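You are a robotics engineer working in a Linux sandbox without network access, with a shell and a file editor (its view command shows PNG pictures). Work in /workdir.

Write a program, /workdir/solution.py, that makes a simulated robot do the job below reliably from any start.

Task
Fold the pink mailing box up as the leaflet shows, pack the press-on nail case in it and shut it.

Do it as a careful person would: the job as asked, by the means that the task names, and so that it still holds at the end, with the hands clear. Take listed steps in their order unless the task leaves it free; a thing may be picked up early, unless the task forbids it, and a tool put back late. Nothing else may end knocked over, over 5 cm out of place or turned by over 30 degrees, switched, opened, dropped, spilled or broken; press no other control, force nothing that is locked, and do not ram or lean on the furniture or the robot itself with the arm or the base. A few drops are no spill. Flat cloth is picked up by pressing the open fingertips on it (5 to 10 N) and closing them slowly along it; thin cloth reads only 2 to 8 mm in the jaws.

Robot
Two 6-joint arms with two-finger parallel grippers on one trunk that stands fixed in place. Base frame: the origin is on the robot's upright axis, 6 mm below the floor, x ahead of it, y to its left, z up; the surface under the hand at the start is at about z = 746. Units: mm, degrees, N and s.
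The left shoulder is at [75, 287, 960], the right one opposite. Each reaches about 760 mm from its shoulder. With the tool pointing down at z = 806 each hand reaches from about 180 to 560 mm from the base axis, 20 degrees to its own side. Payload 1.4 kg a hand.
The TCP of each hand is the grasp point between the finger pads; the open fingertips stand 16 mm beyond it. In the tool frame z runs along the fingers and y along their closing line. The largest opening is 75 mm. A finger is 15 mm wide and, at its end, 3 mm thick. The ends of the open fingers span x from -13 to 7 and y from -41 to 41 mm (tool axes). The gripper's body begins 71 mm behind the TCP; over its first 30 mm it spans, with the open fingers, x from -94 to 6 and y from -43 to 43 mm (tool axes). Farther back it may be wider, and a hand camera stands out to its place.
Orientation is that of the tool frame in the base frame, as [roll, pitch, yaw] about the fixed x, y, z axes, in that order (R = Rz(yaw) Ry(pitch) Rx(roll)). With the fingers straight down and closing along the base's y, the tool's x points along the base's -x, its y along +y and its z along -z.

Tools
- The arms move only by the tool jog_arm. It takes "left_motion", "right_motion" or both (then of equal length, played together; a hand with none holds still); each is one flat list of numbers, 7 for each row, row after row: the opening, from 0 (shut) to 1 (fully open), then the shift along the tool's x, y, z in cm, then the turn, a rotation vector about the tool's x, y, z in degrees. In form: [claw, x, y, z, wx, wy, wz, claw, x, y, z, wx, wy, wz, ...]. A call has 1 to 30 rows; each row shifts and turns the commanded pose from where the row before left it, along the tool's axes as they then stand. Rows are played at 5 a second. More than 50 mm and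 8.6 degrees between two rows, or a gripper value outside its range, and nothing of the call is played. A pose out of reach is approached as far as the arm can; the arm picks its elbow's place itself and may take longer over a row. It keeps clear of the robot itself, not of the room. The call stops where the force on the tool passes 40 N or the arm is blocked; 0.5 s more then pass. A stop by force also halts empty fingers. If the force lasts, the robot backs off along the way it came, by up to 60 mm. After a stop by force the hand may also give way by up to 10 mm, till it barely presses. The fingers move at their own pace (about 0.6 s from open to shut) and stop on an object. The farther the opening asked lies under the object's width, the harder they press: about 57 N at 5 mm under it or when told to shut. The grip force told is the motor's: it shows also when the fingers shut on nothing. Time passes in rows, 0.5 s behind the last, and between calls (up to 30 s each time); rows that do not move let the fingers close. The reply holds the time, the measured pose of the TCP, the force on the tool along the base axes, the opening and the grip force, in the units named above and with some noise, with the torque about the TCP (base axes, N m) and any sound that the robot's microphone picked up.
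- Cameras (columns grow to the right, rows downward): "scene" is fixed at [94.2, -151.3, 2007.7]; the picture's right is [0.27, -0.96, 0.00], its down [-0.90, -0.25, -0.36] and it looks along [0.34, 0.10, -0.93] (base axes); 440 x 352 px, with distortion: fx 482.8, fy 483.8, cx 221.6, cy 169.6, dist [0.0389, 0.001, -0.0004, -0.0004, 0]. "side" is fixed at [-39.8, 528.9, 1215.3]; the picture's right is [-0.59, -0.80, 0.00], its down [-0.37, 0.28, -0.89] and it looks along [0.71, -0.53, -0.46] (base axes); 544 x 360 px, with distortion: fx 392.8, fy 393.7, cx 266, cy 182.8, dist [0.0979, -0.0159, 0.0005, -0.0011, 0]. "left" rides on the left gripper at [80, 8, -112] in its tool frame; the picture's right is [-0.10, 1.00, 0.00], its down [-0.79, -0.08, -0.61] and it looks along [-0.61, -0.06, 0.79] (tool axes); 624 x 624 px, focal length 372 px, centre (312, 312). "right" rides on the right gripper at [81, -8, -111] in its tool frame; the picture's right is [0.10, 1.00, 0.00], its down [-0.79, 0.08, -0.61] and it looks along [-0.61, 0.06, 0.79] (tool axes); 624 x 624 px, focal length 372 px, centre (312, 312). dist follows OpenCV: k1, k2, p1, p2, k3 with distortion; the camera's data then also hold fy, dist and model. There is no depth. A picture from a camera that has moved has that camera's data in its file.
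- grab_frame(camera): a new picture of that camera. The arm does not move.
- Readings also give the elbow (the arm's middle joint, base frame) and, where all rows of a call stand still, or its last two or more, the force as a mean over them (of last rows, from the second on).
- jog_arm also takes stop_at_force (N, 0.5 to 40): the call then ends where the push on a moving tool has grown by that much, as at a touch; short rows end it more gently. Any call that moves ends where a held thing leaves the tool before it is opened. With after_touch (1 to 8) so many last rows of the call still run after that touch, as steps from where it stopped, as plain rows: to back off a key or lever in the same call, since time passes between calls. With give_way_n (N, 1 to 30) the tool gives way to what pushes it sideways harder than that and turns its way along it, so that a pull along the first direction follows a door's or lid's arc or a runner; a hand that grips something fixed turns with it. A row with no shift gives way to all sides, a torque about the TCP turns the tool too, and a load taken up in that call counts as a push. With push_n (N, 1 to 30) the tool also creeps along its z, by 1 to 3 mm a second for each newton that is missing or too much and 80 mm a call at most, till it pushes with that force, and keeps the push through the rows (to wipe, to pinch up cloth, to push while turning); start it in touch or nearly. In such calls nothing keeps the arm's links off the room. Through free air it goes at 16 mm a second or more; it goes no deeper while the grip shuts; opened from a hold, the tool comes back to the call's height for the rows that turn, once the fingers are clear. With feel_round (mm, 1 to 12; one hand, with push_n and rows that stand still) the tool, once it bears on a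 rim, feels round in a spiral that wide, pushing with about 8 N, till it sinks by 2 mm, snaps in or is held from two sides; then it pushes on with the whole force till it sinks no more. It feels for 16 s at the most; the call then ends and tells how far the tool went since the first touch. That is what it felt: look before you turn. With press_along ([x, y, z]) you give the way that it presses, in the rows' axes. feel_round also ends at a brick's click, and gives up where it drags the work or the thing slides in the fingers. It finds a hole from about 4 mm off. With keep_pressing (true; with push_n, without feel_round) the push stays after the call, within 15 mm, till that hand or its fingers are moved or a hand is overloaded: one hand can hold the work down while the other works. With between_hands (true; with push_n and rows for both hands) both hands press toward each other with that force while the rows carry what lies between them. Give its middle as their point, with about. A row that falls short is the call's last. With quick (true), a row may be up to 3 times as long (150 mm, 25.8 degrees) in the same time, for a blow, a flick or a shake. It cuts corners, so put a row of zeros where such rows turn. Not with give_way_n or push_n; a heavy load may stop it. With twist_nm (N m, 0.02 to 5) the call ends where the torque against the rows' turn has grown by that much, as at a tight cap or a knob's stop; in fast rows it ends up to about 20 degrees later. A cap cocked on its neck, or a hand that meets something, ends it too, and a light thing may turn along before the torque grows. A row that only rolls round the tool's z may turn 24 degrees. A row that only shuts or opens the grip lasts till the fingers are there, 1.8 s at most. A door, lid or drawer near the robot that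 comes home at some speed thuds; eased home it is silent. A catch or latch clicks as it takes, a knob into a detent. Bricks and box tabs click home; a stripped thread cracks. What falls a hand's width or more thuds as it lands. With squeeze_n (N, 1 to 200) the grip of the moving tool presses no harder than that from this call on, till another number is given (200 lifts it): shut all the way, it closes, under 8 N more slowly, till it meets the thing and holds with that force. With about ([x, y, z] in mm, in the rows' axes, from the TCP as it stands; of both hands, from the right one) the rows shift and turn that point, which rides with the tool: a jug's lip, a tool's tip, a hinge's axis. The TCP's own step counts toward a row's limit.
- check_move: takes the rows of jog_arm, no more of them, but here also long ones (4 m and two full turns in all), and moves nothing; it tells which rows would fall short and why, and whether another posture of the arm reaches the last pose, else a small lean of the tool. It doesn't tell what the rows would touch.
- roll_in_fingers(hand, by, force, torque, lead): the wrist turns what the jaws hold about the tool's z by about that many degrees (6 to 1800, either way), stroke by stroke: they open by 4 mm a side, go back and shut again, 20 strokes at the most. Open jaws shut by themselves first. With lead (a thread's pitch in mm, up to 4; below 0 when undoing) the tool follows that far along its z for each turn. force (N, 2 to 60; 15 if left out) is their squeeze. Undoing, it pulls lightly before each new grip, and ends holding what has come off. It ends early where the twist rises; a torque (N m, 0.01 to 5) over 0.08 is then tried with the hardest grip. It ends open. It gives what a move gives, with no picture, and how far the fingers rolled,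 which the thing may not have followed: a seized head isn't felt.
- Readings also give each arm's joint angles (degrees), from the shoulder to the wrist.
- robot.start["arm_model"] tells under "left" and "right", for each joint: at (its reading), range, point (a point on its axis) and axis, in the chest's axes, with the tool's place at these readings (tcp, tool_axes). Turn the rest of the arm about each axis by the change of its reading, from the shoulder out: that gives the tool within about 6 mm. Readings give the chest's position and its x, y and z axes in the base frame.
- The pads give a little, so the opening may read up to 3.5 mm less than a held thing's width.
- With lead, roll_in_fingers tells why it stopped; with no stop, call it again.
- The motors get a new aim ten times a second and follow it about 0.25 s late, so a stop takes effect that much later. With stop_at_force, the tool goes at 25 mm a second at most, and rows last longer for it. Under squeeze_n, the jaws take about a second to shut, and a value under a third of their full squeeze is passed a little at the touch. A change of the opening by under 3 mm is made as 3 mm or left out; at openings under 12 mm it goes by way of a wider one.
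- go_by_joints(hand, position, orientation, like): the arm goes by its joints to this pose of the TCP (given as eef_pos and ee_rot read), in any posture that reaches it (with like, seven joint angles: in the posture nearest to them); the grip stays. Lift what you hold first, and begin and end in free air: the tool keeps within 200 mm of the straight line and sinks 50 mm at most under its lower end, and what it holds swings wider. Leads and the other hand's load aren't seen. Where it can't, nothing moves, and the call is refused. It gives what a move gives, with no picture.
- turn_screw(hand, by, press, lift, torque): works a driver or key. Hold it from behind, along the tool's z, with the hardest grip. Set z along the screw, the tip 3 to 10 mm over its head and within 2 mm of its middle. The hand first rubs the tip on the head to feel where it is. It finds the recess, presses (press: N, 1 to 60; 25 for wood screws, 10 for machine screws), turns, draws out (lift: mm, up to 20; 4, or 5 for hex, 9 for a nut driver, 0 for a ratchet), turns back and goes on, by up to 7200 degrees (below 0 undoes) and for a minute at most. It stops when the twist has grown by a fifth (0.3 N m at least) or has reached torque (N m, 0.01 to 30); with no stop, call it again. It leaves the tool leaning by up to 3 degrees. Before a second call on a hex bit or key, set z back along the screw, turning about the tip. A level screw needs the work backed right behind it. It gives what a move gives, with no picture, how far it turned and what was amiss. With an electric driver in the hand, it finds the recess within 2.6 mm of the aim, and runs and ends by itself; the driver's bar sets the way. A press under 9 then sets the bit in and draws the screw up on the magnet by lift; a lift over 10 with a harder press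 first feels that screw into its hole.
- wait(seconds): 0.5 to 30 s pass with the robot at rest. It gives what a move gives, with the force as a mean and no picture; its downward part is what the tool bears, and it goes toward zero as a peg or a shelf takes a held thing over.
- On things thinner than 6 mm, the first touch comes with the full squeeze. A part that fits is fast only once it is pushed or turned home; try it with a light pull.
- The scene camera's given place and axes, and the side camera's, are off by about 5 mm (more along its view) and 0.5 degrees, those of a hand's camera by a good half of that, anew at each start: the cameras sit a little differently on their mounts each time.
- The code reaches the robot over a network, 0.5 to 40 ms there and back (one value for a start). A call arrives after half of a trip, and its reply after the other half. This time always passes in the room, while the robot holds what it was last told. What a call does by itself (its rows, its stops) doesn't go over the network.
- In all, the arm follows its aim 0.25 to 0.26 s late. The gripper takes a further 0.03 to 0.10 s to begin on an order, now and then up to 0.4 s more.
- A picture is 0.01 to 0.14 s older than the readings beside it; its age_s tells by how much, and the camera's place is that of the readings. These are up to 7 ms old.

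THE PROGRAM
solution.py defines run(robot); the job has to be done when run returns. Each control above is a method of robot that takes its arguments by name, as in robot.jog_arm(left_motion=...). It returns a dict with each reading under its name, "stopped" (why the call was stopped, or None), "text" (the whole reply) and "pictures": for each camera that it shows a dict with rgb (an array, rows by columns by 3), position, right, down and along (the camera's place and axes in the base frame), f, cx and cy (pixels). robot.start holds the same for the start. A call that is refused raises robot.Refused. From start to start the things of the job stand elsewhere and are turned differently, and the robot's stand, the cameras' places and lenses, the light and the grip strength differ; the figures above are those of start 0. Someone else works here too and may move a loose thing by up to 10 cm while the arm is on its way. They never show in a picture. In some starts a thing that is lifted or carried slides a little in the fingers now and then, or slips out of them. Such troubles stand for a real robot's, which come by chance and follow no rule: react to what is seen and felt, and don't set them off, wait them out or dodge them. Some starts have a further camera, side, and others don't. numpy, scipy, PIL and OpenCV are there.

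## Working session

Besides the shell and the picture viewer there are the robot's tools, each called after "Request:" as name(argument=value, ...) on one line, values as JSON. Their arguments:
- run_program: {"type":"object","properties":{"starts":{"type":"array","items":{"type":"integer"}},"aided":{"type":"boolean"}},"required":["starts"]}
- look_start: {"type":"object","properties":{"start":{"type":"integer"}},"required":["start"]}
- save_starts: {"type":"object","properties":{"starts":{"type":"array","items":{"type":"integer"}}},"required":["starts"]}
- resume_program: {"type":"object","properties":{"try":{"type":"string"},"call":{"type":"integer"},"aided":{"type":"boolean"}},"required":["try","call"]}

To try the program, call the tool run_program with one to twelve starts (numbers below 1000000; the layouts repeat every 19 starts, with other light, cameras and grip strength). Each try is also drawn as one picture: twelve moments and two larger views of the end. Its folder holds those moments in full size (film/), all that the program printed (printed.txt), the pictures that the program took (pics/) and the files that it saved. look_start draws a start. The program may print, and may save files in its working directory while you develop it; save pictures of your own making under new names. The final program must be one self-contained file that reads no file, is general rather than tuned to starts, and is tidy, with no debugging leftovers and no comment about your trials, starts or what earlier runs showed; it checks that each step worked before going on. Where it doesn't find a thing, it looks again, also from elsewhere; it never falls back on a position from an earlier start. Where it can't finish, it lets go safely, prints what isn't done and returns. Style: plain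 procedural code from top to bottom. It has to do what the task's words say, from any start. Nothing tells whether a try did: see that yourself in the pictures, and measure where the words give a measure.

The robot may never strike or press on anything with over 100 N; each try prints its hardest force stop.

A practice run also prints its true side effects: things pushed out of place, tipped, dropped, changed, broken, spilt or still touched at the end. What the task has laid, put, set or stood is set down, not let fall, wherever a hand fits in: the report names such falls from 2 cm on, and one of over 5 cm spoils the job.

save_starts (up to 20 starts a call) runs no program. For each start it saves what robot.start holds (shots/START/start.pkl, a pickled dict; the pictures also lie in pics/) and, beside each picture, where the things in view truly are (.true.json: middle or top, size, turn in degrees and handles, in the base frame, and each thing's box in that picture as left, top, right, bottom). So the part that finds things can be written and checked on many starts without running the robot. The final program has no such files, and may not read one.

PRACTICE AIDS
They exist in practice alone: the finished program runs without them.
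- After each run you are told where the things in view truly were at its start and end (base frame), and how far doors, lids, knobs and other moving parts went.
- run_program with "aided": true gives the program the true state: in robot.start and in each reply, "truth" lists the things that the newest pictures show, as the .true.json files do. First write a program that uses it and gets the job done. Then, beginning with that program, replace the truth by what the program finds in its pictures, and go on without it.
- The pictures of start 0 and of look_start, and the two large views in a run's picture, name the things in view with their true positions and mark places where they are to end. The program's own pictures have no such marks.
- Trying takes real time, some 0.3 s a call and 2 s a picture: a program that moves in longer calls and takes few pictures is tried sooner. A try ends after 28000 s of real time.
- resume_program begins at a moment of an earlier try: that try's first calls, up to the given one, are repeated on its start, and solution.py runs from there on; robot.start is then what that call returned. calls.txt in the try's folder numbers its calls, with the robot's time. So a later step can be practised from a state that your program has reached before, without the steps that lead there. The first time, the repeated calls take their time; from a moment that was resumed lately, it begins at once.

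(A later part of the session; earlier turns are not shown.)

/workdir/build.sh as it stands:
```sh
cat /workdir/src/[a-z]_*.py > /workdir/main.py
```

```bash
cd /workdir; cat src/b_see.py; cat src/e_shift.py
```

```text
# ---------------------------------------------------------------- the card

def mirrored(outline):
    return [(-x, y) for x, y in outline[::-1]]


def whole(half):
    return half + mirrored(half)


CARD = 3.0  # thickness
# name: parent, a point on the crease, the crease's axis, outline in the flat blank
PANELS = {
    'base': (None, None, None, whole([(86.5, -69), (86.5, 69)])),
    'front': ('base', (0, -69), (-1, 0), whole([(87.5, -112), (87.5, -69)])),
    'top': ('front', (0, -112), (-1, 0), whole([(84, -119), (84, -112)])),
    'inner': ('top', (0, -119), (-1, 0),
              whole([(29, -160), (31, -163), (64, -163), (66, -160), (81, -160), (83, -119)])),
    'back': ('base', (0, 69), (1, 0), whole([(86.5, 69), (86.5, 112)])),
    'lid': ('back', (0, 112), (1, 0), whole([(82.5, 112), (82.5, 240)])),
    'flap': ('lid', (0, 240), (1, 0), whole([(76.5, 240), (65.5, 275)])),
}
for sign, end, shape in ((1, 'R', list), (-1, 'L', mirrored)):
    PANELS['side' + end] = ('base', (sign * 86.5, 0), (0, -sign),
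                            shape([(86.5, -65.7), (129.2, -65.7), (129.2, 65.7), (86.5, 65.7)]))
    PANELS['fear' + end] = ('side' + end, (0, -65.7), (-1, 0),
                            shape([(89, -65.7), (89, -122), (117, -122), (127, -101.5), (127, -65.7)]))
    PANELS['bear' + end] = ('side' + end, (0, 65.7), (1, 0),
                            shape([(89, 65.7), (127, 65.7), (127, 97), (117, 116.3), (89, 116.3)]))
    PANELS['wing' + end] = ('lid', (sign * 82, 0), (0, -sign),
                            shape([(82.5, 118), (90.5, 120), (98, 126.3), (106, 136.5), (116.3, 155.5),
                                   (116.3, 219.7), (82.5, 233.3)]))
NAMES = list(PANELS)
SLOT = [(30, -64.2), (30, -60.5), (64.6, -60.5), (64.6, -64.2)]


def panel_edges():
    """Panel and end points of every edge, and whether it lies on a crease."""
    edges = []
    for name, outline in [(n, PANELS[n][3]) for n in NAMES] + [('base', SLOT), ('base', mirrored(SLOT))]:
        creases = [(p, axis) for n, (parent, p, axis, _) in PANELS.items() if parent and name in (n, parent)]
        for ends in np.array(list(zip(outline, outline[1:] + outline[:1])), float):
            creased = any(np.abs((ends - p) @ axis[::-1]).max() < 1 for p, axis in creases)
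            edges.append((NAMES.index(name), *ends, creased))
    return edges


def edge_samples():
    """Rows of panel, x, y, outward normal and whether on a crease, every 3 mm along the edges."""
    rows = []
    for k, a, b, creased in EDGES:
        count = max(1, int(norm(b - a) / (6 if creased else 3)))
        along = (b - a) / norm(b - a)
        rows += [(k, *(a + (b - a) * (i + .5) / count), along[1], -along[0], creased) for i in range(count)]
    return np.array(rows)


EDGES = panel_edges()
SAMPLES = edge_samples()


def frames(angles, o=ZERO, B=np.eye(3)):
    """Rotations and shifts that take each panel from the flat blank to where it stands."""
    Rs, ts = [B], [o]
    for name in NAMES[1:]:
        parent, p, axis, _ = PANELS[name]
        k, p = NAMES.index(parent), vec(*p, CARD / 2)
        Q = rx(axis[0] * angles[name]) if axis[0] else ry(axis[1] * angles[name])
        ts.append(ts[k] + Rs[k] @ (p - Q @ p))
        Rs.append(Rs[k] @ Q)
    return np.array(Rs), np.array(ts)


def place(F, k, points):
    return (F[0][k] @ points[..., None])[..., 0] + F[1][k]


def on_panel(name, point, **angles):
    """Where a point of the flat blank now is in the box frame, or would be at these angles."""
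    return place(frames({**S.angle, **angles}), NAMES.index(name), vec(*point))


# ---------------------------------------------------------------- cameras

# Weights on log colours, both blind to shade: pink is about zero on wood and greys, warm is high on wood
PINK, WARM = np.float32([1, -2.3, 1.3]), np.float32([1, 0, -1])


def project(cam, P):
    d = P - cam['position']
    z = np.maximum(d @ cam['along'], 1)
    x, y = d @ cam['right'] / z, d @ cam['down'] / z
    stretch = distortion(cam, x * x + y * y)
    return np.stack([x * stretch * cam['f'] + cam['cx'], y * stretch * cam.get('fy', cam['f']) + cam['cy']], -1)


def distortion(cam, r2):
    return 1 + cam['dist'][0] * r2 + cam['dist'][1] * r2 * r2 if 'dist' in cam else 1


def sample(image, uv):
    uv = (uv - .5).astype(np.float32)
    return cv2.remap(image, uv[..., 0], uv[..., 1], cv2.INTER_LINEAR, borderMode=cv2.BORDER_REPLICATE)


def log_colours(cam):
    return np.log(cv2.GaussianBlur(cam['rgb'].astype(np.float32), (0, 0), .7) + 12)


def camera_shift(cam, p, R, opening):
    """How far a hand's camera sits from its given place, from the outline of the fingertips."""
    light = log_colours(cam).mean(-1)
    slopes, offsets = [], []
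    for s in (1, -1):
        corners = ((6, 5.2, 0), (6, 2.5, 16), (6, 0, 16), (-6, 0, 16), (-24, 0, -3.6))
        corners = p + np.array([(x, s * (opening / 2 + .7 + t), z) for x, t, z in corners]) @ R.T
        U = project(cam, corners)
        uv, across = [], []
        for a, b, count in zip(U, U[1:], (10, 6, 12, 10)):
            uv += [a + (b - a) * (i + .5) / count for i in range(count)]
            across += [(b - a)[::-1] * [1, -1] / norm(b - a)] * count
        uv, across = np.array(uv), np.array(across) * np.sign(-across[12][1])
        best = np.zeros(2)
        for span, step, gap, contrast in ((28, 1, 2, .6), (1.5, .125, 1, 2)):
            steps = np.arange(-span, span + .01, step)
            tries = best + np.stack(np.meshgrid(steps, steps), -1).reshape(-1, 1, 2)
            edge = sample(light, uv + tries + gap * across) - sample(light, uv + tries - gap * across)
            score = np.tanh(edge / contrast).mean(1)
            if gap > 1 and score.max() < .6:
                return None
            best = tries[score.argmax(), 0]
        slopes += list((project(cam, corners[1] - R.T) - project(cam, corners[1])).T)
        offsets += list(best)
    shift = np.linalg.lstsq(np.array(slopes), np.array(offsets), rcond=None)[0]
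    return shift if np.abs(np.array(slopes) @ shift - offsets).max() < 1.5 else None


def picture(name):
    """A new picture; a hand's camera is put where it truly is."""
    shot = S.robot.grab_frame(camera=name)['pictures'][name]
    cam = {key: np.array(value) if isinstance(value, (list, tuple)) else value for key, value in shot.items()}
    if name in HANDS:
        p, R = read_pose(name)
        shifts = S.shifts[name]
        if width(name) > 40 and len(shifts) < 5:
            shift = camera_shift(cam, p, R, width(name))
            if shift is not None:
                shifts.append(shift)
        local = R.T @ (cam['position'] - p) + (np.median(shifts, 0) if shifts else 0)
        p, Q = true_pose(name, joints(name))
        mount = Q @ rotation(S.x[ARM[name]][CAMERA])
        cam['position'] = p + Q @ TIP + mount @ (local - TIP)
        for key in ('right', 'down', 'along'):
            cam[key] = mount @ R.T @ cam[key]
    return cam


def hand_hulls(hand):
    """Convex pieces of a hand, in the base frame."""
    rings = (((-6, 6), 2.5, 16), ((-28, 6), 7, -8), ((-65, 6), 23, -46), ((-94, 7), 24, -52), ((-94, 7), 24, -71))
    hulls = [block((-94, 8), (-45, 45), (-66, -95)), block((-80, -8), (-36, 36), (-95, -200))]
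    for s in (1, -1):
        finger = [block(xs, s * (width(hand) / 2 + vec(0, thick)), [z]) for xs, thick, z in rings]
        hulls += [np.r_[a, b] for a, b in zip(finger, finger[1:])]
    p, R = true_pose(hand, joints(hand))
    return [p + hull @ R.T for hull in hulls]


def covered(cam, hulls, grow):
    mask = np.zeros(cam['rgb'].shape[:2], np.uint8)
    for hull in hulls:
        hull = hull[(hull - cam['position']) @ cam['along'] > 5]
        if len(hull) > 2:
            cv2.fillConvexPoly(mask, cv2.convexHull(project(cam, hull).clip(-3000, 3000).astype(np.int32)), 1)
    return cv2.dilate(mask, np.ones((2 * grow + 1,) * 2, np.uint8)).astype(np.float32)


def render(cam, F):
    """Where the camera should see pink (the panels' faces, not their cut edges or the slots), and how far off."""
    eye, (rows, cols) = cam['position'], cam['rgb'].shape[:2]
    faces = [(0, np.c_[slot, [CARD + .2] * 4], 0) for slot in (SLOT, mirrored(SLOT))]
    for k, name in enumerate(NAMES):
        outline = PANELS[name][3]
        near = CARD * (F[0][k][:, 2] @ (eye - F[1][k]) > CARD / 2)
        faces.append((k, np.c_[outline, [near] * len(outline)], 1))
    for k, a, b, creased in EDGES:
        if ((F[0][k].T @ (eye - F[1][k]))[:2] - a) @ [b[1] - a[1], a[0] - b[0]] > 0:
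            faces.append((k, np.c_[[a, b, b, a], [0, 0, CARD, CARD]], creased))
    pink, nearness = np.zeros((rows, cols), np.float32), np.zeros((rows, cols), np.float32)
    for k, corners, colour in faces:
        P = place(F, k, corners)
        normal = np.cross(P[1] - P[0], P[2] - P[0])
        plane = np.array([cam['right'], cam['down'], cam['along']]) @ normal / (normal @ (P[0] - eye) + 1e-9)
        depth, kept = (P - eye) @ cam['along'] - 20, []
        for i in range(len(P)):
            if depth[i - 1] * depth[i] < 0:
                kept.append(P[i] + (P[i - 1] - P[i]) * depth[i] / (depth[i] - depth[i - 1]))
            if depth[i] > 0:
                kept.append(P[i])
        if len(kept) < 3:
            continue
        inside = np.zeros((rows, cols), np.uint8)
        cv2.fillPoly(inside, [np.rint((project(cam, np.array(kept)) - .5) * 8).astype(np.int32)], 1, shift=3)
        x, y, w, h = cv2.boundingRect(inside)
        v, u = np.ogrid[y:y + h, x:x + w]
        here = plane[0] * (u - cam['cx']) / cam['f'] + plane[1] * (v - cam['cy']) / cam['f'] + plane[2]
        here = here.clip(1 / (depth.max() + 20), 1 / (max(depth.min(), 0) + 20))
        shows = (inside[y:y + h, x:x + w] > 0) & (here > nearness[y:y + h, x:x + w])
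        pink[y:y + h, x:x + w][shows] = colour
        nearness[y:y + h, x:x + w][shows] = here[shows]
    return pink, 1 / nearness.clip(1e-4)


def expected_edges(cam, F, hidden):
    """Points where a pink face ends in the picture: panel, place on it, pixel, way out, and if pink lies behind."""
    k, out = SAMPLES[:, 0].astype(int), np.c_[SAMPLES[:, 3:5], np.zeros(len(SAMPLES))]
    eye = ((cam['position'] - F[1])[:, None] @ F[0])[k, 0]
    near = np.c_[SAMPLES[:, 1:3], CARD * (eye[:, 2] > CARD / 2)]
    far = near * [1, 1, -1] + CARD * UP
    shows, creased = ((eye - near) * out).sum(1) > 0, SAMPLES[:, 5] > 0
    out, cut = out + (far - near) * shows[:, None], shows & ~creased
    near[shows & creased] = far[shows & creased]
    k, points, out = np.r_[k, k[cut]], np.r_[near, far[cut]], np.r_[out, -out[cut]]
    uv = project(cam, place(F, k, points))
    across = (project(cam, place(F, k, points + np.cross(UP, out))) - uv)[:, ::-1] * [1, -1]
    outward = project(cam, place(F, k, points + out)) - uv
    across *= (np.sign((across * outward).sum(1)) / (norm(across) + 1e-9))[:, None]
    both = uv[:, None] + vec(-3, 3)[:, None] * across[:, None]
    pink, depth = (sample(image, both) for image in render(cam, F))
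    depth -= ((place(F, k, points) - cam['position']) @ cam['along'])[:, None]
    over_pink = (pink[:, 1] > .7) & (np.abs(depth[:, 0]) < 6) & (depth[:, 1] > 15)
    keep = ((pink[:, 0] > .7) & ((pink[:, 1] < .3) | over_pink) & (sample(hidden, both).max(1) == 0)
            & (uv > 5).all(1) & (uv < vec(*hidden.shape[::-1]) - 5).all(1))
    return k[keep], points[keep], uv[keep], across[keep], over_pink[keep]


def fit_outline(cam, hidden, angles, free, prior, x, unsure):
    """Shift, turn and change of the free creases that best lay the card's edges on the picture.

    The search starts at x and ranges widely over the entries that are marked as unsure.
    """
    colours, (o, B), weight = log_colours(cam), box(), np.linalg.inv(prior)
    random = np.random.default_rng(0)

    def pose(x):
        moved = {name: angles[name] + change for name, change in zip(free, x[6:])}
        return frames({**angles, **moved}, o + x[:3], rotation(x[3:6]) @ B)

    for reach in (70, 25, 8, 4, 3):  # pixels searched on either side of each point
        k, points, uv, across, over_pink = expected_edges(cam, pose(x), hidden)
        if len(k) < 12:
            return None
        steps = np.arange(-reach - 1, reach + 2.)
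        lines = uv[:, None] + np.arange(-reach - 3, reach + 4.)[:, None] * across[:, None]
        c = sample(colours, lines)
        c = (c[:, :-4] + c[:, 1:-3] - c[:, 3:-1] - c[:, 4:]) / 2
        drop = np.where(over_pink[:, None], .35 * np.abs(c.mean(-1)), c @ PINK) * (sample(hidden, lines)[:, 2:-2] == 0)
        J = np.array([((project(cam, place(pose(x + .01 * e), k, points)) - uv) * across).sum(1) / .01
                      for e in np.eye(len(x))]).T
        each = np.arange(len(k))
        if reach > 10:  # a random search that narrows down
            strength = np.clip((drop - .04) / .12, 0, 1).astype(np.float32)
            tries = random.multivariate_normal(0 * x, prior * (reach / 70) ** 2, 3000) * unsure
            for blur in (6, 4, 3, 2, 1.5):
                field = cv2.dilate(strength, np.ones((1, 2 * int(blur / 2) + 1), np.uint8))
                field = cv2.GaussianBlur(field, (0, 1), blur / 2, sigmaY=.01)
                field[:, [0, -1]] = 0
                score = field[each, (np.rint(tries @ J.T).astype(int) + reach + 1).clip(0, 2 * reach + 2)].sum(1)
                best = tries[np.argsort(1.5 * ((x + tries) @ weight * (x + tries)).sum(1) - score)[:40]]
                spread = np.linalg.inv(J.T @ J * len(x) / len(J) / blur ** 2 + 4 * weight)
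                tries = np.r_[best, np.repeat(best, 35, 0) + random.multivariate_normal(0 * x, spread, 1400)]
            x = x + best[0]
            continue
        i = (np.minimum(drop, .3) * (1 - .5 * (steps / reach) ** 2) + .05 * drop)[:, 1:-1].argmax(1) + 1
        before, peak, after = drop[each, i - 1], drop[each, i], drop[each, i + 1]
        found = steps[i] + np.clip(.5 * (before - after) / np.minimum(before - 2 * peak + after, -1e-6), -.5, .5)
        trust, change = np.clip((peak - .04) / .1, 0, 1), 0 * x
        for scale in reach / vec(2, 3, 4, 5):
            w = .2 * trust / (1 + ((J @ change - found) / max(scale, .8)) ** 2) ** 2 / max(1, reach / 4) ** 2
            cov = np.linalg.inv(J.T @ (J * w[:, None]) + weight)
            change = cov @ (J.T @ (w * found) - weight @ x)
        x = x + change
    good = (np.abs(J @ change - found) < 2) & (trust > .3)
    hits, misses = (len(np.unique(uv[some] // 5, axis=0)) for some in (good, ~good))
    return SimpleNamespace(x=x, cov=cov, share=good[good | ~over_pink].mean(), count=good.sum(),
                           score=hits - misses - x[:6] @ weight[:6, :6] @ x[:6],
                           angles={name: angles[name] + change for name, change in zip(free, x[6:])})


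def look(hand):
    """Update the estimate from a hand's camera.  Each of S.guesses names creases that may have moved."""
    cam, guesses = picture(hand), S.guesses
    hidden = covered(cam, hand_hulls(LEFT) + hand_hulls(RIGHT) + S.cargo, 5)
    G, chance = apparent_motion(hand)
    free = [name for name in NAMES[1:]
            if name in guesses[0] or S.angle[name] > 5 or 'ear' in name and S.angle[PANELS[name][0]] > 55]
    guessed = np.array([False] * 6 + [name in guesses[0] for name in free])
    prior = np.diag(np.where(guessed, 8, 2.5) ** 2)

    def best_fit(*start):
        fits = [fit_outline(cam, hidden, {**S.angle, **guess}, free, prior, *start) for guess in guesses]
        return max(filter(None, fits), key=lambda fit: fit.score, default=None)

    for slide in (0, 15):
        loosen(slide, slide / 3)
        prior[:6, :6] = seen = G @ S.cov @ G.T + chance
        fit = best_fit(np.zeros(len(prior)), 1)
        if fit and guessed.any():
            fit = best_fit(fit.x * ~guessed, guessed)
        if fit and fit.share > .68:
            break
    S.dev.looked(hand, cam, hidden, fit)  #dev
    if fit is None or fit.share < .5 or fit.count < 20:
        return False
    gain = S.cov @ G.T @ np.linalg.inv(seen)
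    S.x = S.x + gain @ fit.x[:6]
    S.cov = S.cov - gain @ (seen - fit.cov[:6, :6]) @ gain.T
    S.cov[ARM[hand], ARM[hand]] += np.diag((.02 * ARM_SPREAD) ** 2)
    S.angle.update(fit.angles)
    S.guesses, S.doubts = [{}], guesses if guesses[0] else S.doubts
    S.looks[hand] += 1
    return True


# ---------------------------------------------------------------- finding and shifting the work

MIDDLE = vec(0, 56, 0)  # of the flat blank
OUTLINE = whole([(64, -163), (127, -115), (127, 110), (116, 220), (65, 275)])
OVER_TRAY, OVER_LID = 120, 210  # travelling heights
FRONT_VIEW = vec(-45, -110, 105), lean(-90, -55, 10)


def frame_of(pose):
    return vec(*pose[:2], box()[0][2]), rz(pose[2])


def seen_from_box(pose, p, R=DOWN):
    """A tool pose that is given in the frame of a thing at (x, y, yaw), in the box frame."""
    (o, B), (origin, axes) = box(), frame_of(pose)
    return B.T @ (origin + axes @ p - o), B.T @ axes @ R


def views(hand, targets, count):
    """Poses, as unlike each other as may be, from which a hand's camera looks down on the targets."""
    poses = [(target - R @ vec(0, 0, 88), R) for target in targets
             for R in (rz(yaw) @ ry(tilt) @ rx(fan) @ DOWN
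                       for yaw in range(0, 360, 30) for tilt in (-20, 15) for fan in (-25, 0, 25))]
    poses = [(p, R, q) for p, R in poses for q, margin in [posture(hand, p, R)]
             if margin > 8 and all(room(hand, above) > 25 for above in column(hand, q))]
    chosen = sorted(poses, key=lambda pose: norm((pose[2] - PARKED)[4:]) + 60 * pose[1][2, 0])[:1]
    while poses and len(chosen) < count:
        chosen.append(max(poses, key=lambda pose: min(norm((pose[2] - q) * [1, 1, 1, 1, 1, .5]) for _, _, q in chosen)))
    return [pose[:2] for pose in chosen]


def pictures_of_table():
    """The scene camera's picture with the arms aside, then the hand cameras' from here and there."""
    for hand in HANDS:
        park(hand)
    yield picture('scene')
    for hand in (RIGHT, LEFT):
        for x, y in ((380, 250), (520, 250), (500, 60), (350, 60)):
            p, R = seen_from_box((x, y * SIDE[hand], 0), 200 * UP, stick(180, (x - 420) / 6))
            if room(hand, posture(hand, p, R)[0]) > 25:
                travel(hand, p, R, 75)
                yield picture(hand)
        park(hand)


def locate_box():
    """Find the box afresh: first from afar, then from near."""
    for cam in pictures_of_table():
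        if find_box(cam):
            if S.edges is NO_EDGES:
                S.edges = find_edges(cam)
            lid_up = S.height == OVER_LID
            hand = RIGHT if lid_up or box()[0][1] < 0 else LEFT
            park(OTHER[hand])
            for p, R in [FRONT_VIEW] if lid_up else views(hand, [ZERO, MIDDLE, 2 * MIDDLE], 2):
                travel(hand, p, R, 75)
                if look(hand):
                    return True
    return False


def survey(hand):
    """Look the blank over from several sides, which shows the arm's errors."""
    if S.looks[hand] >= 5:
        return True
    park(OTHER[hand])
    seen = []
    for p, R in views(hand, block([0], (-60, 60, 160), [0]), 5):
        travel(hand, p, R, 75)
        seen.append(look(hand))
    return sum(seen) >= len(seen) - 1


def fitted(pose, support, extent):
    """The pose, shifted a little if need be to keep `support` on the table and `extent` off what stands behind."""
    shifts = block(range(-40, 41, 4), range(-80, 81, 4), [0])
    cost = ((shifts / [30, 70, 1]) ** 2).sum(1)
    for (normal, offset), points in zip(S.edges, (support, extent)):
        gap = (pose + shifts)[:, :2] @ normal + (np.array(points) @ rz(pose[2])[:2, :2].T @ normal).min() - offset
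        cost += ((30 - gap).clip(0) / 15) ** 2
    return pose + shifts[cost.argmin()]
```

```bash
cd /workdir; cat src/f_fold.py
```

```text
# ---------------------------------------------------------------- folding

# Panels that are raised from the table: a point on the crease, heading of the free edge, width
FLAPS = {'sideL': ((-86.5, 0), 180, 43), 'sideR': ((86.5, 0), 0, 43), 'inner': ((0, -119), -90, 41),
         'wingL': ((-82, 190), 180, 34), 'wingR': ((82, 190), 0, 34), 'flap': ((0, 240), 90, 35)}
FANS = (0, 10, -10, 20, -20, 30, -30)
PIN = vec(0, 0, -22)  # the force that holds the card on the table


def springback(angle):
    """Where a crease comes to rest after it was bent this far."""
    return max(0, .6 * angle - 9)


def fold_ways(name):
    p, out, _ = FLAPS[name]
    return [(hand, (fan, flip), abs(fan) / 6, [(vec(*p, CARD), lean(out, a, fan, flip)) for a in (-4, 20, 42)])
            for hand in HANDS for fan in FANS for flip in (1, -1)]


def fold(name, goal, most):
    """Bend a flap over to `most`, and then farther if need be, until it stands at `goal` by itself.

    One fingertip pins the card inside the crease; the other takes the flap's edge and rocks up with it.
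    """
    hand, (fan, flip) = lone_way(fold_ways(name))
    p, out, span = FLAPS[name]
    crease, outward = vec(*p, CARD), vec(cos(out), sin(out), 0)
    upright = lean(out, 0, fan, flip)

    def tool(a):
        return lean(out, a, fan, flip)

    def toe(opening):
        return vec(-6 * np.sign(upright[2, 0]) * bool(fan), -np.sign(upright[:, 1] @ outward) * opening / 2, 16)

    def pin(inside, opening):
        nonlocal drift
        for _ in range(2):
            spot = crease - (inside + drift) * outward
            path(hand, spot + 50 * UP, upright, opening, point=toe(opening), mm=15, wait=2)
            land(hand, spot, PIN, toe(opening))
            miss = (at(hand, toe(opening)) - crease) @ outward + inside
            drift = np.clip(drift + .8 * miss, -10, 10)
            if abs(miss) < 3:
                break
        return at(hand, toe(width(hand)))

    def rock(a, expected, opening, squeeze=None, wait=0):
        p = vec(*pinned[:2], at(hand, toe(width(hand)))[2])
        go(hand, p, tool(a), opening, PIN, toe(expected), deg=3, wait=wait, squeeze=squeeze)
        S.dev.add('%.0f/%.0f' % (S.dev.angles()[name], width(hand)))  #dev
        return width(hand)

    def release(R, opening):
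        p = at(hand, toe(width(hand)))
        path(hand, p, R, None, -4 * UP, toe(width(hand)), rows=3)
        path(hand, p, None, opening, -3 * UP, toe(opening), rows=3, wait=2)
        play(hand)

    def outer_load():
        lever = read_pose(hand)[1] @ toe(width(hand)) / 1000
        torque = S.reply[hand + '_torque'] - np.cross(lever, S.reply[hand + '_wrist_force'])
        return torque @ box()[1] @ np.cross(outward, UP) * 1000 / width(hand)

    hover(hand, crease + 55 * UP, upright, 75)
    margin, drift = 1, 0
    for _ in range(8):
        angle = S.angle[name]
        S.dev.flush('  %s %s fan%d est %.0f true %.0f' % (name, hand[0], fan, angle, S.dev.angles()[name]))  #dev
        if angle >= goal:
            break
        S.guesses = [{name: guess} for guess in np.linspace(angle, springback(105 if angle < 35 else most), 3)]
        if angle < 35:  # pinch the flap from crease to edge and rock it up
            gap, a = span * cos(angle) + 1, 0
            pinned = pin(margin, gap + 8 + max(margin, 0))
            S.dev.add(str((at(hand, toe(width(hand))) - crease) @ np.c_[outward, UP]))  #dev
            while angle < 8 and a > -8 and outer_load() < 4:
                a -= 1 if a else 2
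                rock(a, width(hand), None)
            S.dev.add('L%.0f' % outer_load())  #dev
            gripped = rock(a, rock(a, gap, 0, 7, 3), 0, 14, 3)
            if angle < 8:
                margin = np.clip(gap - gripped - (pinned - crease) @ outward, -2, 6)
            if rock(15, gripped - 1, 0) > gap - 11:
                rock(42, width(hand) - 2, 0)
            release(None, span + 13)
        else:  # pin farther in and close the fingers, which lays the flap over
            inside = min(span + 10 if most > 165 else 36, 69 - span * cos(angle))
            pinned = pin(inside, 75)
            gap = inside + span * cos(angle)
            for a in [a for a in (-1, 8, 16, 24, 35) if a < most - 95]:
                gap = rock(a, gap - 4, inside * cos(a) - 3, 8, 3 if a < 0 else 1)
            radius = min(span - 6, inside * sin(35) + 2)
            for bend in np.arange(most, 127, -14)[::-1]:
                reach = vec(inside + radius * cos(bend) + 1.5 * sin(bend), radius * sin(bend) - 1.5 * cos(bend) - 1.5)
                rock(min(35, atan2(reach[1], reach[0])), norm(reach), norm(reach) - 2, 11, 2)
            release(tool(30), 75)
            most = min(178, most + 8)
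        path(hand, at(hand) + 35 * UP)
        go(hand, crease + 55 * UP, upright, 75)
        loosen(5, 2)
        need(look(hand), 'the box is not where it was')
    return S.angle[name] >= goal


def longest_way(ways, stations):
    """The hand and choice that follow a thing through most of these poses, and through how many."""
    scores = np.minimum.accumulate(rate(ways, *map(np.array, zip(*map(frame_of, stations)))), 1)
    best = ((scores > -2).sum(1) + scores.clip(-2).mean(1) / 20 + scores[:, 0] / 1000).argmax()
    return *ways[best][:2], (scores[best] > -2).sum()


def handle_ways(angles):
    """Pinches by which the box can be drawn along: on the raised flaps, or on the front wall once the lid is up."""
    handles = []
    for name, ((x, y), out, _) in FLAPS.items():
        if angles.get(name, 0) > 35 and name != 'inner':
            p, a = on_panel(name, (x + 17 * cos(out), y + 17 * sin(out), CARD / 2), **angles), angles[name] - 91
            handles += [(p, out, tilt, (tilt - a) / 5 + 5 * (y > 0)) for tilt in (a, max(-1, a))]
    if S.angle['back'] > 15:
        handles = [(vec(0, -65.5, 22), -90, 0, 0)]
    return [(hand, (p, R), cost + abs(fan) / 6, [(p, R)]) for p, out, a, cost in handles
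            for hand in HANDS for fan in FANS for flip in (1, -1) for R in [lean(out, a, fan, flip)]]


def raise_handle():
    """Fold up the flap that is best reached where the blank lies; a side, if it can be."""
    def merit(name):
        reach = min(rate(fold_ways(name), *box()).max(), rate(handle_ways({name: 42}), *box()).max() + 6)
        return reach - {'s': 0, 'f': 9, 'w': 15}[name[0]]

    flat = [name for name in FLAPS if name != 'inner' and S.angle[name] < 40]
    return bool(flat) and fold(max(flat, key=merit), 40, 115)


def bring_box(pose, support, extent=OUTLINE):
    """Slide the box to where the next step is best done."""
    goal = fitted(pose, support, extent)
    for tolerance in range(15, 32, 2):
        start = S.x[BOX][[0, 1, 3]]
        turn = wrap(goal[2] - start[2])
        if max(norm(seen_from_box(goal, end)[0] - end) for end in block([0], (-120, 200), [0])) < tolerance:
            return
        a, b = (pose + rz(pose[2]) @ MIDDLE for pose in (start, vec(*goal[:2], start[2] + turn)))
        middles = np.linspace(a, b, int(max(abs(turn) / 4, norm((b - a)[:2]) / 12)) + 2)[1:-1]
        stations = [start, *(fitted(m - rz(m[2]) @ MIDDLE, [(0, 0), (0, 170)], OUTLINE) for m in middles), goal]
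        ways = handle_ways(S.angle)
        if not ways or longest_way(ways, stations)[2] < 2:
            need(raise_handle(), 'there is nothing to draw the box by')
            continue
        hand, (p, R), count = longest_way(ways, stations)
        park(OTHER[hand])
        hover(hand, p + 55 * UP, R, 50)
        if norm(S.x[BOX][:2] - start[:2]) > 25:
            continue
        path(hand, p, mm=14)
        go(hand, opening=0, wait=4, squeeze=25)
        S.dev.add('w%.1f' % width(hand))  #dev
        for station in stations[1:count]:
            S.x[BOX][[0, 1, 3]] = station
            path(hand, p, R, rows=1)
        go(hand, p, R, wait=2)
        go(hand, opening=50, wait=2)
        go(hand, p + 55 * UP)
        loosen(5, 2 + abs(turn) / 30)
        need(look(hand), 'the box is not where it was')
        S.dev.flush('  drew %s %d/%d %s' % (hand[0], count, len(stations), p)); S.dev.state('   to', goal)  #dev
    raise Balked('the box does not slide')


def stick_ways(end, p, yaws):
    """Ways to a point with upright fingers: for the left hand at the box's back end, for the right one at its front."""
    return [(LEFT if end > 0 else RIGHT, R, .3 * i + abs(tilt - 21) / 5, [(vec(*p), R)])
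            for i, yaw in enumerate(yaws) for tilt in (21, 30) for R in [stick(end * yaw, tilt)]]


def hold_down(end):
    """Press a hand's fingertips on one end of the card and keep them there."""
    p = vec(0, end * 95, CARD)
    hand, R = lone_way(stick_ways(end, p, (90, 120, 150, 180)))
    hover(hand, p + 55 * UP, R, 75)
    land(hand, p, PIN)
    go(hand, at(hand), force=PIN, rows=1)
    return hand


def ear(side, end):
    return ('bear' if end > 0 else 'fear') + ('R' if side > 0 else 'L')


# The sweeping fingertip's way round the back right corner: x, y, turn of the tool, opening, push, rows
SWEEP = ((126, 101, 35, 0, (0, 0), 4), (102, 101, 35, 0, (0, 0), 2), (76, 100, 35, 0, (1.5, 0), 3),
         (71, 95, 32, 14, (1.5, 1), 1), (67, 89, 26, 28, (1, 1.5), 1), (65, 82, 19, 42, (.5, 2), 1),
         (64, 75, 12, 56, (0, 2), 1), (63, 62, 0, 60, (0, 2), 2), (62, 45, 0, 60, (-1, 2), 3),
         (62, 45, 0, 51, (-1, 2), 1), (62, 44, 0, 42, (0, 0), 1))


def ear_ways(side, end):
    ways = stick_ways(end, (side * 84, end * 38, 22), (90, 80, 100, 110))
    for _, R, _, poses in ways:
        poses += [(vec(side * x, end * 101, 21), rz(35 * side * end) @ R) for x in (126, 76)]
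    return ways


def fold_ear(side, end):
    """Sweep an ear round its crease with one finger, then pinch it flat against its side."""
    name = ear(side, end)
    hand, R = best_way(ear_ways(side, end))

    def toe(opening):
        return vec(0, -side * np.sign(R[0, 1]) * opening / 2, 16)

    corner = vec(side, end, 1)
    hover(hand, corner * [126, 101, 70], rz(35 * side * end) @ R, 0)
    S.guesses = [{name: guess} for guess in (0, 25, 50, 70, 90)]
    for x, y, turn, opening, push, rows in SWEEP:
        force = -corner * [*push, 0]
        path(hand, corner * [x, y, 21], rz(turn * side * end) @ R, opening, force, toe(opening), rows=rows)
    for opening in (34, 26, 18, 10):
        path(hand, vec(side * (88 - opening / 2), end * 36, 22), None, opening, rows=1)
    go(hand, opening=0, wait=3, squeeze=25)
    S.dev.add('max %.0f side %.0f w %.0f' % (S.dev.angles()[name], S.dev.angles()['side' + name[-1]], width(hand)))  #dev
    for opening in (16, 28, 40, 52):
        path(hand, vec(side * 88, end * 38, 22), None, opening, rows=1)
    path(hand, vec(side * 88, end * 42, 85), mm=12)
    go(hand, vec(side * 30, end * 55, 95))
    loosen(1.5, .7)
    need(look(hand), 'the box is not where it was')
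    S.dev.flush('  %s est %.0f true %.0f' % (name, S.angle[name], S.dev.angles()[name]))  #dev


def fold_ears(end):
    """Fold in the two back ears (end 1) or front ears (end -1), while a hand holds the other end down."""
    holder = hold_down(-end)
    for side in (-1, 1):
        if S.angle[ear(side, end)] < 83:
            fold_ear(side, end)
    park(OTHER[holder])
    park(holder)
    return min(S.angle[ear(side, end)] for side in (-1, 1)) >= 83


DOUBLED = dict(front=90, top=90, inner=90, sideL=89, sideR=89, fearL=90, fearR=90)
SPRUNG = [dict(DOUBLED, front=52, top=top, inner=inner, sideL=77, sideR=77)
          for top, inner in ((0, 36), (17, 45), (35, 70))]
# The lifting fingertip's arc: angle and radius about the front crease, lean of the tool, opening
LIFT = (0, 30, 60, 100), (71, 63, 60, 62), (-45, -42, -32, -20), (0, 0, 20, 52)


def fold_front():
    """Raise the front wall, turn it in over the ears and press its tabs home."""
    x, outer_toe = -48, vec(6, 0, 16)

    def brace(opening):
        return outer_toe - [0, opening / 2, 0]

    def toe(opening):
        return outer_toe + [0, opening / 2, 0]

    def tool(a):
        return lean(-90, a, 25)

    if S.clicked and S.angle['front'] > 82:
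        return True

    # The left hand pins the floor with one finger; its other finger waits outside the right side.
    park(RIGHT)
    hover(LEFT, vec(39, 20, 70), lean(0, 2, -30, -1), 75, brace(75))
    land(LEFT, vec(39, 20, CARD), .9 * PIN, brace(75))

    # The right hand goes under the raised inner wall and lifts the front wall by it.
    hover(RIGHT, vec(x, -180, 40), tool(-45), 0)
    S.guesses, S.clicked = [{name: S.angle[name] for name in DOUBLED}, *SPRUNG, DOUBLED], False
    curled = S.angle['top'] + S.angle['inner'] > 85
    if curled:
        path(RIGHT, vec(x, -105, 68), opening=60, point=toe(60), wait=2)
        path(RIGHT, vec(x, -32, 68), point=toe(60), mm=8)
    else:
        path(RIGHT, vec(x, -175, 4), point=toe(0))
        path(RIGHT, vec(x, -140, 4), point=toe(0), mm=8)
        for f in np.linspace(0, 102, 22)[1:]:
            r, a, opening = (np.interp(f, LIFT[0], values) for values in LIFT[1:])
            path(RIGHT, vec(x, -69 - r * cos(f), 1.5 + r * sin(f)), tool(a), opening, point=toe(opening), rows=1)
    play(RIGHT)
    S.dev.s2('arc')  #dev

    # With the right side set upright, its ear stops the wall, and the inner wall is pressed over.
    go(LEFT, at(LEFT, brace(75)), None, 49, .9 * PIN, brace(52), rows=3, wait=3, squeeze=10)
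    if curled:
        path(RIGHT, vec(x, -36, 40), tool(-25), 44, -3 * UP, toe(44), rows=5)
    else:
        for y, z, force in ((-54, 65, (0, 2, -2)), (-44, 65, (0, 3, -2)), (-38, 58, (0, 3, -5))):
            path(RIGHT, vec(x, y, z), force=vec(*force), point=toe(52), rows=2)
    play(RIGHT)
    for force in np.linspace(10, 18, 22).clip(0, 14.5):
        z = at(RIGHT, toe(52))[2]
        S.dev.s2('over %.0f' % z)  #dev
        if z < 34:
            break
        go(RIGHT, vec(x, -38, z), force=vec(0, 1, -force), point=toe(52), rows=2, wait=15)
    need(z < 34, 'the inner wall does not go over the ears')
    path(RIGHT, vec(x, -44, 22), tool(-14), 44, -9 * UP, toe(44), rows=4, wait=2)
    go(RIGHT, vec(x, -48, 13), tool(-8), 30, vec(0, -1, -5), toe(30), rows=4, wait=2, squeeze=15)
    go(RIGHT, vec(x, -63, 10), tool(-4), 0, rows=3, wait=6, squeeze=40)
    S.dev.s2('pinch')  #dev
    go(LEFT, at(LEFT), opening=70, rows=3, wait=2, squeeze=30)
    go(LEFT, at(LEFT) + [10, 35, 70])
    go(RIGHT, at(RIGHT), tool(0), 0, -2 * UP, rows=2, wait=5, squeeze=60)
    S.dev.s2('pinch')  #dev
    need(7 < width(RIGHT) < 26, 'the front wall is not doubled')
    S.angle.update(DOUBLED, top=57, inner=121)
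    S.guesses = [{}]
    loosen(4, 1.5)
    S.dev.mark('pinched')  #dev
    return press_tabs_home()


def press_tabs_home():
    """While the right hand keeps the wall doubled, the left fingertips bear on its inner top edge."""
    ridge, aside = vec(65, -63, 0), vec(97, -52, 75)

    def come_down():
        path(LEFT, ridge + 65 * UP, mm=15)
        path(LEFT, ridge + 50 * UP, mm=8, wait=2)
        go(LEFT, ridge + 48 * UP, force=-8 * UP, rows=5, wait=1)
        S.dev.s2('press %s' % at(LEFT).round(), LEFT)  #dev

    def bear(force, wait=3):
        for _ in range(3):
            if abs(at(LEFT)[1] - ridge[1]) < 17:
                go(LEFT, ridge + at(LEFT) * UP, force=-force * UP, rows=3, wait=wait)
                S.dev.s2('press %s' % at(LEFT).round(), LEFT)  #dev
                if at(LEFT)[2] > 22:
                    return
            ridge[1] -= 4 * np.sign(at(LEFT)[1] - ridge[1])
            path(LEFT, at(LEFT), rows=3)
            path(LEFT, at(LEFT) * [1, 1, 0] + 65 * UP, mm=15)
            come_down()
        raise Balked('the fingers slide off the front wall')

    look(LEFT)
    S.guesses = [DOUBLED, *SPRUNG]
    travel(LEFT, aside, rx(-12) @ ry(4) @ stick(-120, 0), 18)
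    come_down()
    for force in (20, 24, 27, 28):
        bear(force)
        for opening in (13, 0):  # eased, the tabs sink to the floor; pinched, they slide to their slots
            if not S.clicked:
                go(RIGHT, opening=opening, wait=5, squeeze=force - 8)
                S.dev.s2('  pinch')  #dev
        if S.clicked:
            break
    go(RIGHT, opening=30, wait=4, squeeze=30)
    bear(28, 10)
    path(LEFT, at(LEFT), rows=5)
    path(LEFT, at(LEFT) + 30 * UP)
    path(LEFT, aside)
    park(LEFT)
    go(RIGHT, at(RIGHT) + 65 * UP, opening=40, mm=15)
    loosen(4, 1.5)
    hover(RIGHT, vec(20, -50, 100), lean(-90, 0, 25), 75)
    return S.clicked and S.angle['front'] > 82
```

```bash
cd /workdir; cat src/h_lid.py; cat runs/095_start42/printed.txt; ls runs/095_start42/pics | tail -40
```

```text
# ---------------------------------------------------------------- the lid

SPAN = 59  # opening of the left hand, with one finger on the lid and the other behind the back wall
TUCKER = FRONT_VIEW[1]
BACK_VIEW = vec(0, 230, 190), lean(90, -25, -10, -1)
LET_GO = (34, 50), (84, 50), (104, 35), (104, 60), (171, 90), (180, 88)  # how lid and flap may stand by themselves
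LID_PLACE = HOME + [8, -50, 0], [(-40, -40)], [(130, 220), (70, 360)]


def behind_lid(turn, reach):
    """A point of the lid's outside, `reach` from its crease, when the lid has come round by `turn`."""
    return on_panel('lid', (0, 112 + reach, -2), back=min(turn, 90), lid=max(0, turn - 90))


def pusher(a):
    return lean(90, -a, -10, -1)


def raise_lid():
    """Tip the tray so that a finger gets under the lid, and bend back wall and lid up with that finger."""
    grip, pivot, R = vec(0, -65.5, 18), vec(0, -70, 0), lean(-90, 0, 21)
    park(RIGHT)
    hover(LEFT, vec(0, 295, 70), pusher(48), 0)
    hover(RIGHT, grip + 60 * UP, R, 44)
    path(RIGHT, grip, mm=14)
    go(RIGHT, opening=0, wait=2, squeeze=25)
    need(5 < width(RIGHT) < 14, 'the front wall is not in the fingers')
    S.guesses, S.height = [dict(back=a, lid=0) for a in (0, 20, 35, 50)], OVER_LID
    go(RIGHT, pivot + rx(13) @ (grip - pivot), rx(13) @ R, force=-2 * UP, rows=5, wait=2)
    path(LEFT, vec(0, 262, 20))
    go(LEFT, vec(0, 222, 13), mm=15, wait=1)
    go(RIGHT, grip, R, force=-8 * UP, rows=4)
    for turn in (*range(15, 106, 5), 105, *range(95, 24, -10)):
        path(LEFT, behind_lid(turn, np.interp(turn, (15, 45), (112, 100))), rows=1)
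    go(LEFT, wait=2)
    go(RIGHT, grip, opening=44, wait=3)
    go(RIGHT, grip + 60 * UP, mm=20)
    loosen(5, 1.5)
    hover(LEFT, *BACK_VIEW, SPAN)
    return S.angle['back'] > 20


def lid_turn():
    return S.angle['back'] + S.angle['lid']


def lid_guesses(*guesses):
    return [dict(back=back, lid=turn - back, flap=flap) for turn, flap in guesses
            for back in [np.interp(turn, (34, 84, 104, 150), (34, 50, 51, 87))]]


def look_at_lid(*guesses):
    """How far the lid has come round, given guesses at that and at the flap's angle."""
    loosen(6, 2)
    S.guesses = lid_guesses(*guesses)
    seen = look(RIGHT)
    S.guesses = lid_guesses(*LET_GO)
    need(seen, 'the lid is not where it should be')
    S.dev.state('  check')  #dev
    return lid_turn()


def stand_off():
    path(RIGHT, at(RIGHT) * [1, 0, 1] + [0, -105, 2], mm=7)
    path(RIGHT, FRONT_VIEW[0])
    go(RIGHT, opening=75, wait=2)


def tuck_flap():
    """The left hand brings the lid over and backs the box; the right one leads the flap in behind the front wall."""
    toe, heel = (vec(0, s * SPAN / 2, 16) for s in np.sign(pusher(0)[1, 1]) * vec(-1, 1))
    stop, loose = vec(0, -73, 37), S.angle['flap']

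    def over_lid(**angles):
        origin = on_panel('lid', ZERO, **angles)
        return (at(LEFT, toe) - origin) @ (on_panel('lid', -UP, **angles) - origin)

    def rock(turn, touch, back=85, push=0, down=0):
        """Rock the left hand on its finger behind the back wall till the other one stops the lid at `turn`."""
        change = rx(np.degrees((over_lid(back=back, lid=turn - back) - touch) / SPAN))
        R = change @ box()[1].T @ true_pose(LEFT, S.q[LEFT])[1]
        go(LEFT, None, R, force=vec(0, -push, -down), point=heel, deg=2, strain=S.strain[LEFT])

    def tuck(turn, back, flap):
        p = on_panel('flap', (x, 260, -2), back=back, lid=turn - back, flap=flap)
        steer(RIGHT, p, TUCKER)
        S.dev.s4('tuck %d %s %s %s L %s' % (turn, p.round()[1:], (at(RIGHT) - p).round(), S.strain[RIGHT].round(), at(LEFT, heel).round()))  #dev

    def lower_lid():
        for _ in range(4):
            turn = look_at_lid((156, loose), (146, loose), (134, loose))
            if turn > 151:
                return turn, over_lid()
            rock(155, over_lid(), S.angle['back'])
        raise Balked('the lid does not come over')

    def flap_bend():
        _, y, z = at(RIGHT) - on_panel('flap', (0, 240, CARD / 2))
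        return 270 + atan2(y, -z) - lid_turn() if z < -10 else 0

    # The right fingers keep the box from sliding while the lid comes over.
    travel(LEFT, *BACK_VIEW, SPAN)
    look(LEFT)
    hover(RIGHT, *FRONT_VIEW, 75)
    S.guesses = lid_guesses(*LET_GO)
    path(RIGHT, opening=0, wait=4)
    path(RIGHT, stop + [0, -15, 3])
    go(RIGHT, stop, rows=2)
    travel(LEFT, vec(0, 255, 70), pusher(48), SPAN, toe)
    for turn in range(30, 91, 5):
        path(LEFT, behind_lid(turn, np.interp(turn, (40, 90), (100, 54))), point=toe, rows=1)
    play(LEFT)
    for turn in (100, 110, 120, 130, 140, 148):
        steer(LEFT, behind_lid(turn, 52), pusher(np.interp(turn, (130, 150), (48, 40))), toe)
    for _ in range(3):
        steer(LEFT, vec(0, 68, 32), pusher(38), heel)
    lower_lid()
    stand_off()
    turn, touch = lower_lid()

    # The right fingers take the lid over by its flap, bend the flap under and go down with it.
    x = at(LEFT, heel)[0]
    path(RIGHT, opening=0, wait=4)
    path(RIGHT, on_panel('flap', (x, 260, -15)))
    go(RIGHT, on_panel('flap', (x, 260, -3)), rows=3)
    rock(turn - 4, touch, 87)
    for angles in np.linspace((turn + 1, 90, loose + 5), (158, 86, 90), 4):
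        tuck(*angles)
    goal = 158
    for count in range(24):
        rock(goal + (goal > 158), touch, push=min(2.5, 1 + count / 2), down=1)
        tuck(goal, 85, 116)
        turn = look_at_lid((goal, 80), (goal, 98), (goal - 2, 116), (goal - 12, loose))
        need(turn > 150, 'the flap has slipped from the fingers')
        print('  bend %.0f turn %.1f' % (flap_bend(), turn))  #dev
        if turn > 166 and flap_bend() > 92:
            break
        goal = max(goal + .7, turn + 2.5) if flap_bend() > 98 else max(158, goal - 1)
    for share in (1, .6, .3, 0):
        rock(171, touch, 86, 2.5 * share, 2)
        go(RIGHT, vec(x, -66 + 8 * share, 53), strain=share * S.strain[RIGHT], rows=2)
    stand_off()
    S.dev.s4('off')  #dev
    rock(158, touch)
    need(look_at_lid((170, 90), (178, 88), (163, 60), (155, 45)) > 165, 'the flap does not go in')
    go(LEFT, at(LEFT) + [0, 40, 40], mm=15)


def shut_lid():
    """Tuck the flap in, press the lid down and see that it stays."""
    if lid_turn() < 164:
        bring_box(*LID_PLACE)
        tuck_flap()
    park(LEFT)
    hover(RIGHT, *FRONT_VIEW, 75)
    need(lid_turn() > 164, 'the lid has sprung open')
    S.guesses = lid_guesses(*LET_GO)
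    path(RIGHT, opening=0, wait=4)
    path(RIGHT, vec(0, -70, 95))
    go(RIGHT, behind_lid(lid_turn(), 115) + 4 * UP)
    for z in (58, 51, 45, 45, 45):
        steer(RIGHT, vec(0, -46, z), TUCKER)
        S.dev.s4('press %s %s' % (at(RIGHT).round(), S.strain[RIGHT]))  #dev
    path(RIGHT, at(RIGHT) + [0, -3, 12], mm=4)
    path(RIGHT, FRONT_VIEW[0])
    go(RIGHT, opening=75, wait=15)
    return look_at_lid(*LET_GO) > 177
Trouble with packing the case: it does not look done
Trouble with packing the case: the case is not where it was
Trouble with packing the case: the case is not where it was
Trouble with packing the case: the case is not where it was
Trouble with packing the case: the case is not where it was
Trouble with packing the case: the case is not where it was
Not done: packing the case, raising the lid, shutting the lid
456_scene.json
456_scene.png
458_left.json
458_left.png
460_scene.json
460_scene.png
462_right.json
462_right.png
464_right.json
464_right.png
467_scene.json
467_scene.png
469_left.json
469_left.png
471_scene.json
471_scene.png
473_right.json
473_right.png
475_right.json
475_right.png
478_scene.json
478_scene.png
480_left.json
480_left.png
482_scene.json
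482_scene.png
484_right.json
484_right.png
486_right.json
486_right.png
489_scene.json
489_scene.png
491_left.json
491_left.png
493_scene.json
493_scene.png
495_right.json
495_right.png
497_right.json
497_right.png
```

```bash
cd /workdir; python3 -c "
import cv2, numpy as np
a=cv2.imread('runs/095_start42/pics/493_scene.png'); a=cv2.resize(a,None,fx=624/352,fy=624/352,interpolation=cv2.INTER_CUBIC)
b=cv2.imread('runs/095_start42/pics/495_right.png'); c=cv2.imread('runs/095_start42/pics/491_left.png')
cv2.imwrite('tmp/a.png', np.hstack([a[:624],b,c]))
"; cat dev.py | head -150; cat whole.py; ls shots | tr '\n' ' '; ls shots/0 shots/0/pics; grep -l find_case t*.py
```

```text
import os,sys,pickle,numpy as np,cv2
os.system('sh /workdir/build.sh') if 0 else None
import main
from main import *
np.set_printoptions(precision=1,suppress=True,linewidth=200)
TRUE={'front':'front wall','top':'wall top','inner':'inner wall','back':'back wall','lid':'lid','flap':'lid flap'}
for n,w in (('L','left'),('R','right')): TRUE.update({'side'+n:w+' side','fear'+n:w+' front ear','bear'+n:w+' back ear','wing'+n:w+' lid wing'})
class Spy:
    def __init__(s,robot): s.r=robot; s.n=0; s.T={}; s.log=[]; s.Refused=robot.Refused; s.start=robot.start; s.note(robot.start)
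    def note(s,r):
        for t in r.get('truth',[]): s.T[t['name'].replace('pink mailing box ','')]=t
    def __getattr__(s,k):
        def call(**kw):
            s.n+=1; r=getattr(s.r,k)(**kw); s.note(r)
            if k!='grab_frame': s.log.append({'n':s.n,**{k:v for k,v in r.items() if k!='pictures'}})
            for key in r:
                if 'sound' in key or 'hear' in key or 'micro' in key: print('  SOUND',s.n,key,r[key])
            return r
        return call
class Dev:
    s=''; verbose=0; keep=1; troubles=0; patience=3
    def s2(d,t,h=RIGHT): s2('  '+t,h)
    def s4(d,t): s4('  '+str(t))
    def case_error(d):
        c=S.robot.T.get('press-on nail case')
        return np.r_[S.case[:2]-c['centre'][:2],wrap(S.case[2]-c['yaw'],180)] if c else ''
    def angles(d): return {n:S.robot.T[t]['now'] if t in S.robot.T else 0 for n,t in TRUE.items()}
    def truebox(d):
        T=S.robot.T
        if not T: return np.zeros(4)
        p=vec(*T['back wall']['pivot'])-T['front wall']['pivot']; return np.r_[vec(*T['pink mailing box']['centre'])-1.5*UP,atan2(p[1],p[0])-90]
    def add(d,t): d.s+=' '+t
    def flush(d,t): print(t,d.s); d.s=''
    def state(d,*tag):
        print(*tag,'#%d'%S.robot.n,d.truebox().round(),'est',(S.x[BOX]-d.truebox()).round(),' '.join('%s=%.0f(%.0f)'%(n,a,S.angle[n]) for n,a in d.angles().items() if max(abs(a),abs(S.angle[n]))>2.5))
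    def looked(d,hand,cam,hidden,f):
        im=cam['rgb'][...,::-1].copy(); n=S.robot.n
        if d.keep: pickle.dump(dict(hand=hand,cam={k:v for k,v in cam.items() if k!='rgb'},true=d.angles(),S=snapshot(),reply={k:v for k,v in S.reply.items() if k!='pictures'}),open('look%03d.pkl'%n,'wb'))
        if f:
            o,B=box()
            for u in expected_edges(cam,frames({**S.angle,**f.angles},o+f.x[:3],rotation(f.x[3:6])@B),hidden)[2]: cv2.circle(im,tuple(((u-.5)*4).round().astype(int)),4,(0,255,0),-1,cv2.LINE_AA,2)
        cv2.imwrite('look%03d.jpg'%n,im[::-1,::-1] if hand in HANDS else im)
        if not f: print('  look',n,'none')
        elif d.verbose or f.share<.62 or f.count<45: print('  look',n,hand[0],'%.2f %d'%(f.share,f.count),f.x[:6])
def snapshot(): return {k:v for k,v in S.__dict__.items() if k not in('robot','reply','dev')}
def mark(name,loud=0): pickle.dump((S.robot.n,S.robot.T,snapshot()),open(name+'.pkl','wb')); (S.dev.state('MARK',name) if loud else print('  MARK',name,S.robot.n))
def save(): pickle.dump(S.robot.log,open('log.pkl','wb')); open('dev.txt','w').write('\n'.join(LOG)+'\n')
Dev.mark=staticmethod(mark)
def begin(robot,state=None):
    S.dev=Dev(); spy=Spy(robot)
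    if not state: return set_up(spy)
    S.robot=spy; S.reply=robot.start
    S.edges,S.carrier,S.packed,S.clicked,S.guesses,S.doubts,S.looks=NO_EDGES,None,False,False,[{}],[{}],dict.fromkeys(HANDS,9)
    S.robot.n,T,d=pickle.load(open('/workdir/runs/'+state+'.pkl','rb')); S.__dict__.update(d); S.robot.T={**T,**S.robot.T}
    if 'strain' not in d: S.strain=dict.fromkeys(HANDS,0)
    if 'last' not in d: S.last={h:(S.q[h],S.opening[h]) for h in HANDS}
def todo(a=0,b=99,patience=3):
    import traceback
    S.dev.patience=patience
    try:
        for i,st in enumerate(main.steps()):
            if a<=i<b: attempt(*st); mark('s%d'%i); S.dev.state('  done',st[0])
    except Exception as e:
        if not isinstance(e,SystemError): loud(traceback.format_exc()[-700:])
    save()
import builtins
LOG=[]
def loud(*a): builtins.print(*a); LOG.append(' '.join(map(str,a)))
def quiet(*a):
    t=' '.join(map(str,a)); LOG.append(t)
    if not t.startswith('  '): builtins.print(t[:200])
main.print=quiet
def s2(tag,hand=RIGHT):
    A=S.dev.angles(); print(tag,'w%.0f'%width(hand),'F',S.force[hand].dot(box()[1]).round(),'| %.0f %.0f %.0f | s %.0f %.0f e %.0f %.0f'%tuple(A[n] for n in ('front','top','inner','sideL','sideR','fearL','fearR')),S.dev.truebox()[[0,1,3]].round())
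def s4(tag):
    A=S.dev.angles(); print(tag,'| b %.0f l %.0f f %.0f w %.0f %.0f e %.0f %.0f s %.0f %.0f t %.0f'%tuple(A[n] for n in ('back','lid','flap','wingL','wingR','bearL','bearR','sideL','sideR','top')),S.dev.truebox().round())
print=quiet

_play=main.play
def trace(names,every=2,hands=HANDS,zmax=60):
    def play(hand,squeeze=None):
        Q=S.queue
        if hand not in hands or min(S_z(hand,q) for q,_ in Q)>zmax: return _play(hand,squeeze)
        for i in range(0,len(Q),every):
            S.queue=Q[i:i+every]; _play(hand,squeeze); A=S.dev.angles()
            print('    ',S.robot.n,hand[0],at(hand).round(),'w%.0f'%width(hand),' '.join('%.0f'%A[n] for n in names),'F',(box()[1].T@S.reply[hand+'_wrist_force']).round())
    main.play=play if names else _play
def S_z(hand,q):
    p,R=true_pose(hand,q); return (p+R@TIP-box()[0])[2]
def guard(f):
    def run(robot):
        import traceback
        try: f(robot)
        except Exception: loud(traceback.format_exc()[-500:])
        save()
    return run
import sys; sys.path.insert(0,'/workdir')
from dev import *
@guard
def run(robot):
    begin(robot); todo(0,99,4); let_go(); s4('end')
0 1 10 11 12 13 14 15 16 17 18 19 2 20 21 22 23 24 25 26 27 28 29 3 30 31 32 33 34 35 36 37 38 4 5 6 7 8 9 shots/0:
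pics
start.pkl

shots/0/pics:
000_left.json
000_left.png
000_left.true.json
000_right.json
000_right.png
000_right.true.json
000_scene.json
000_scene.png
000_scene.true.json
000_side.json
000_side.png
000_side.true.json
t7.py
```

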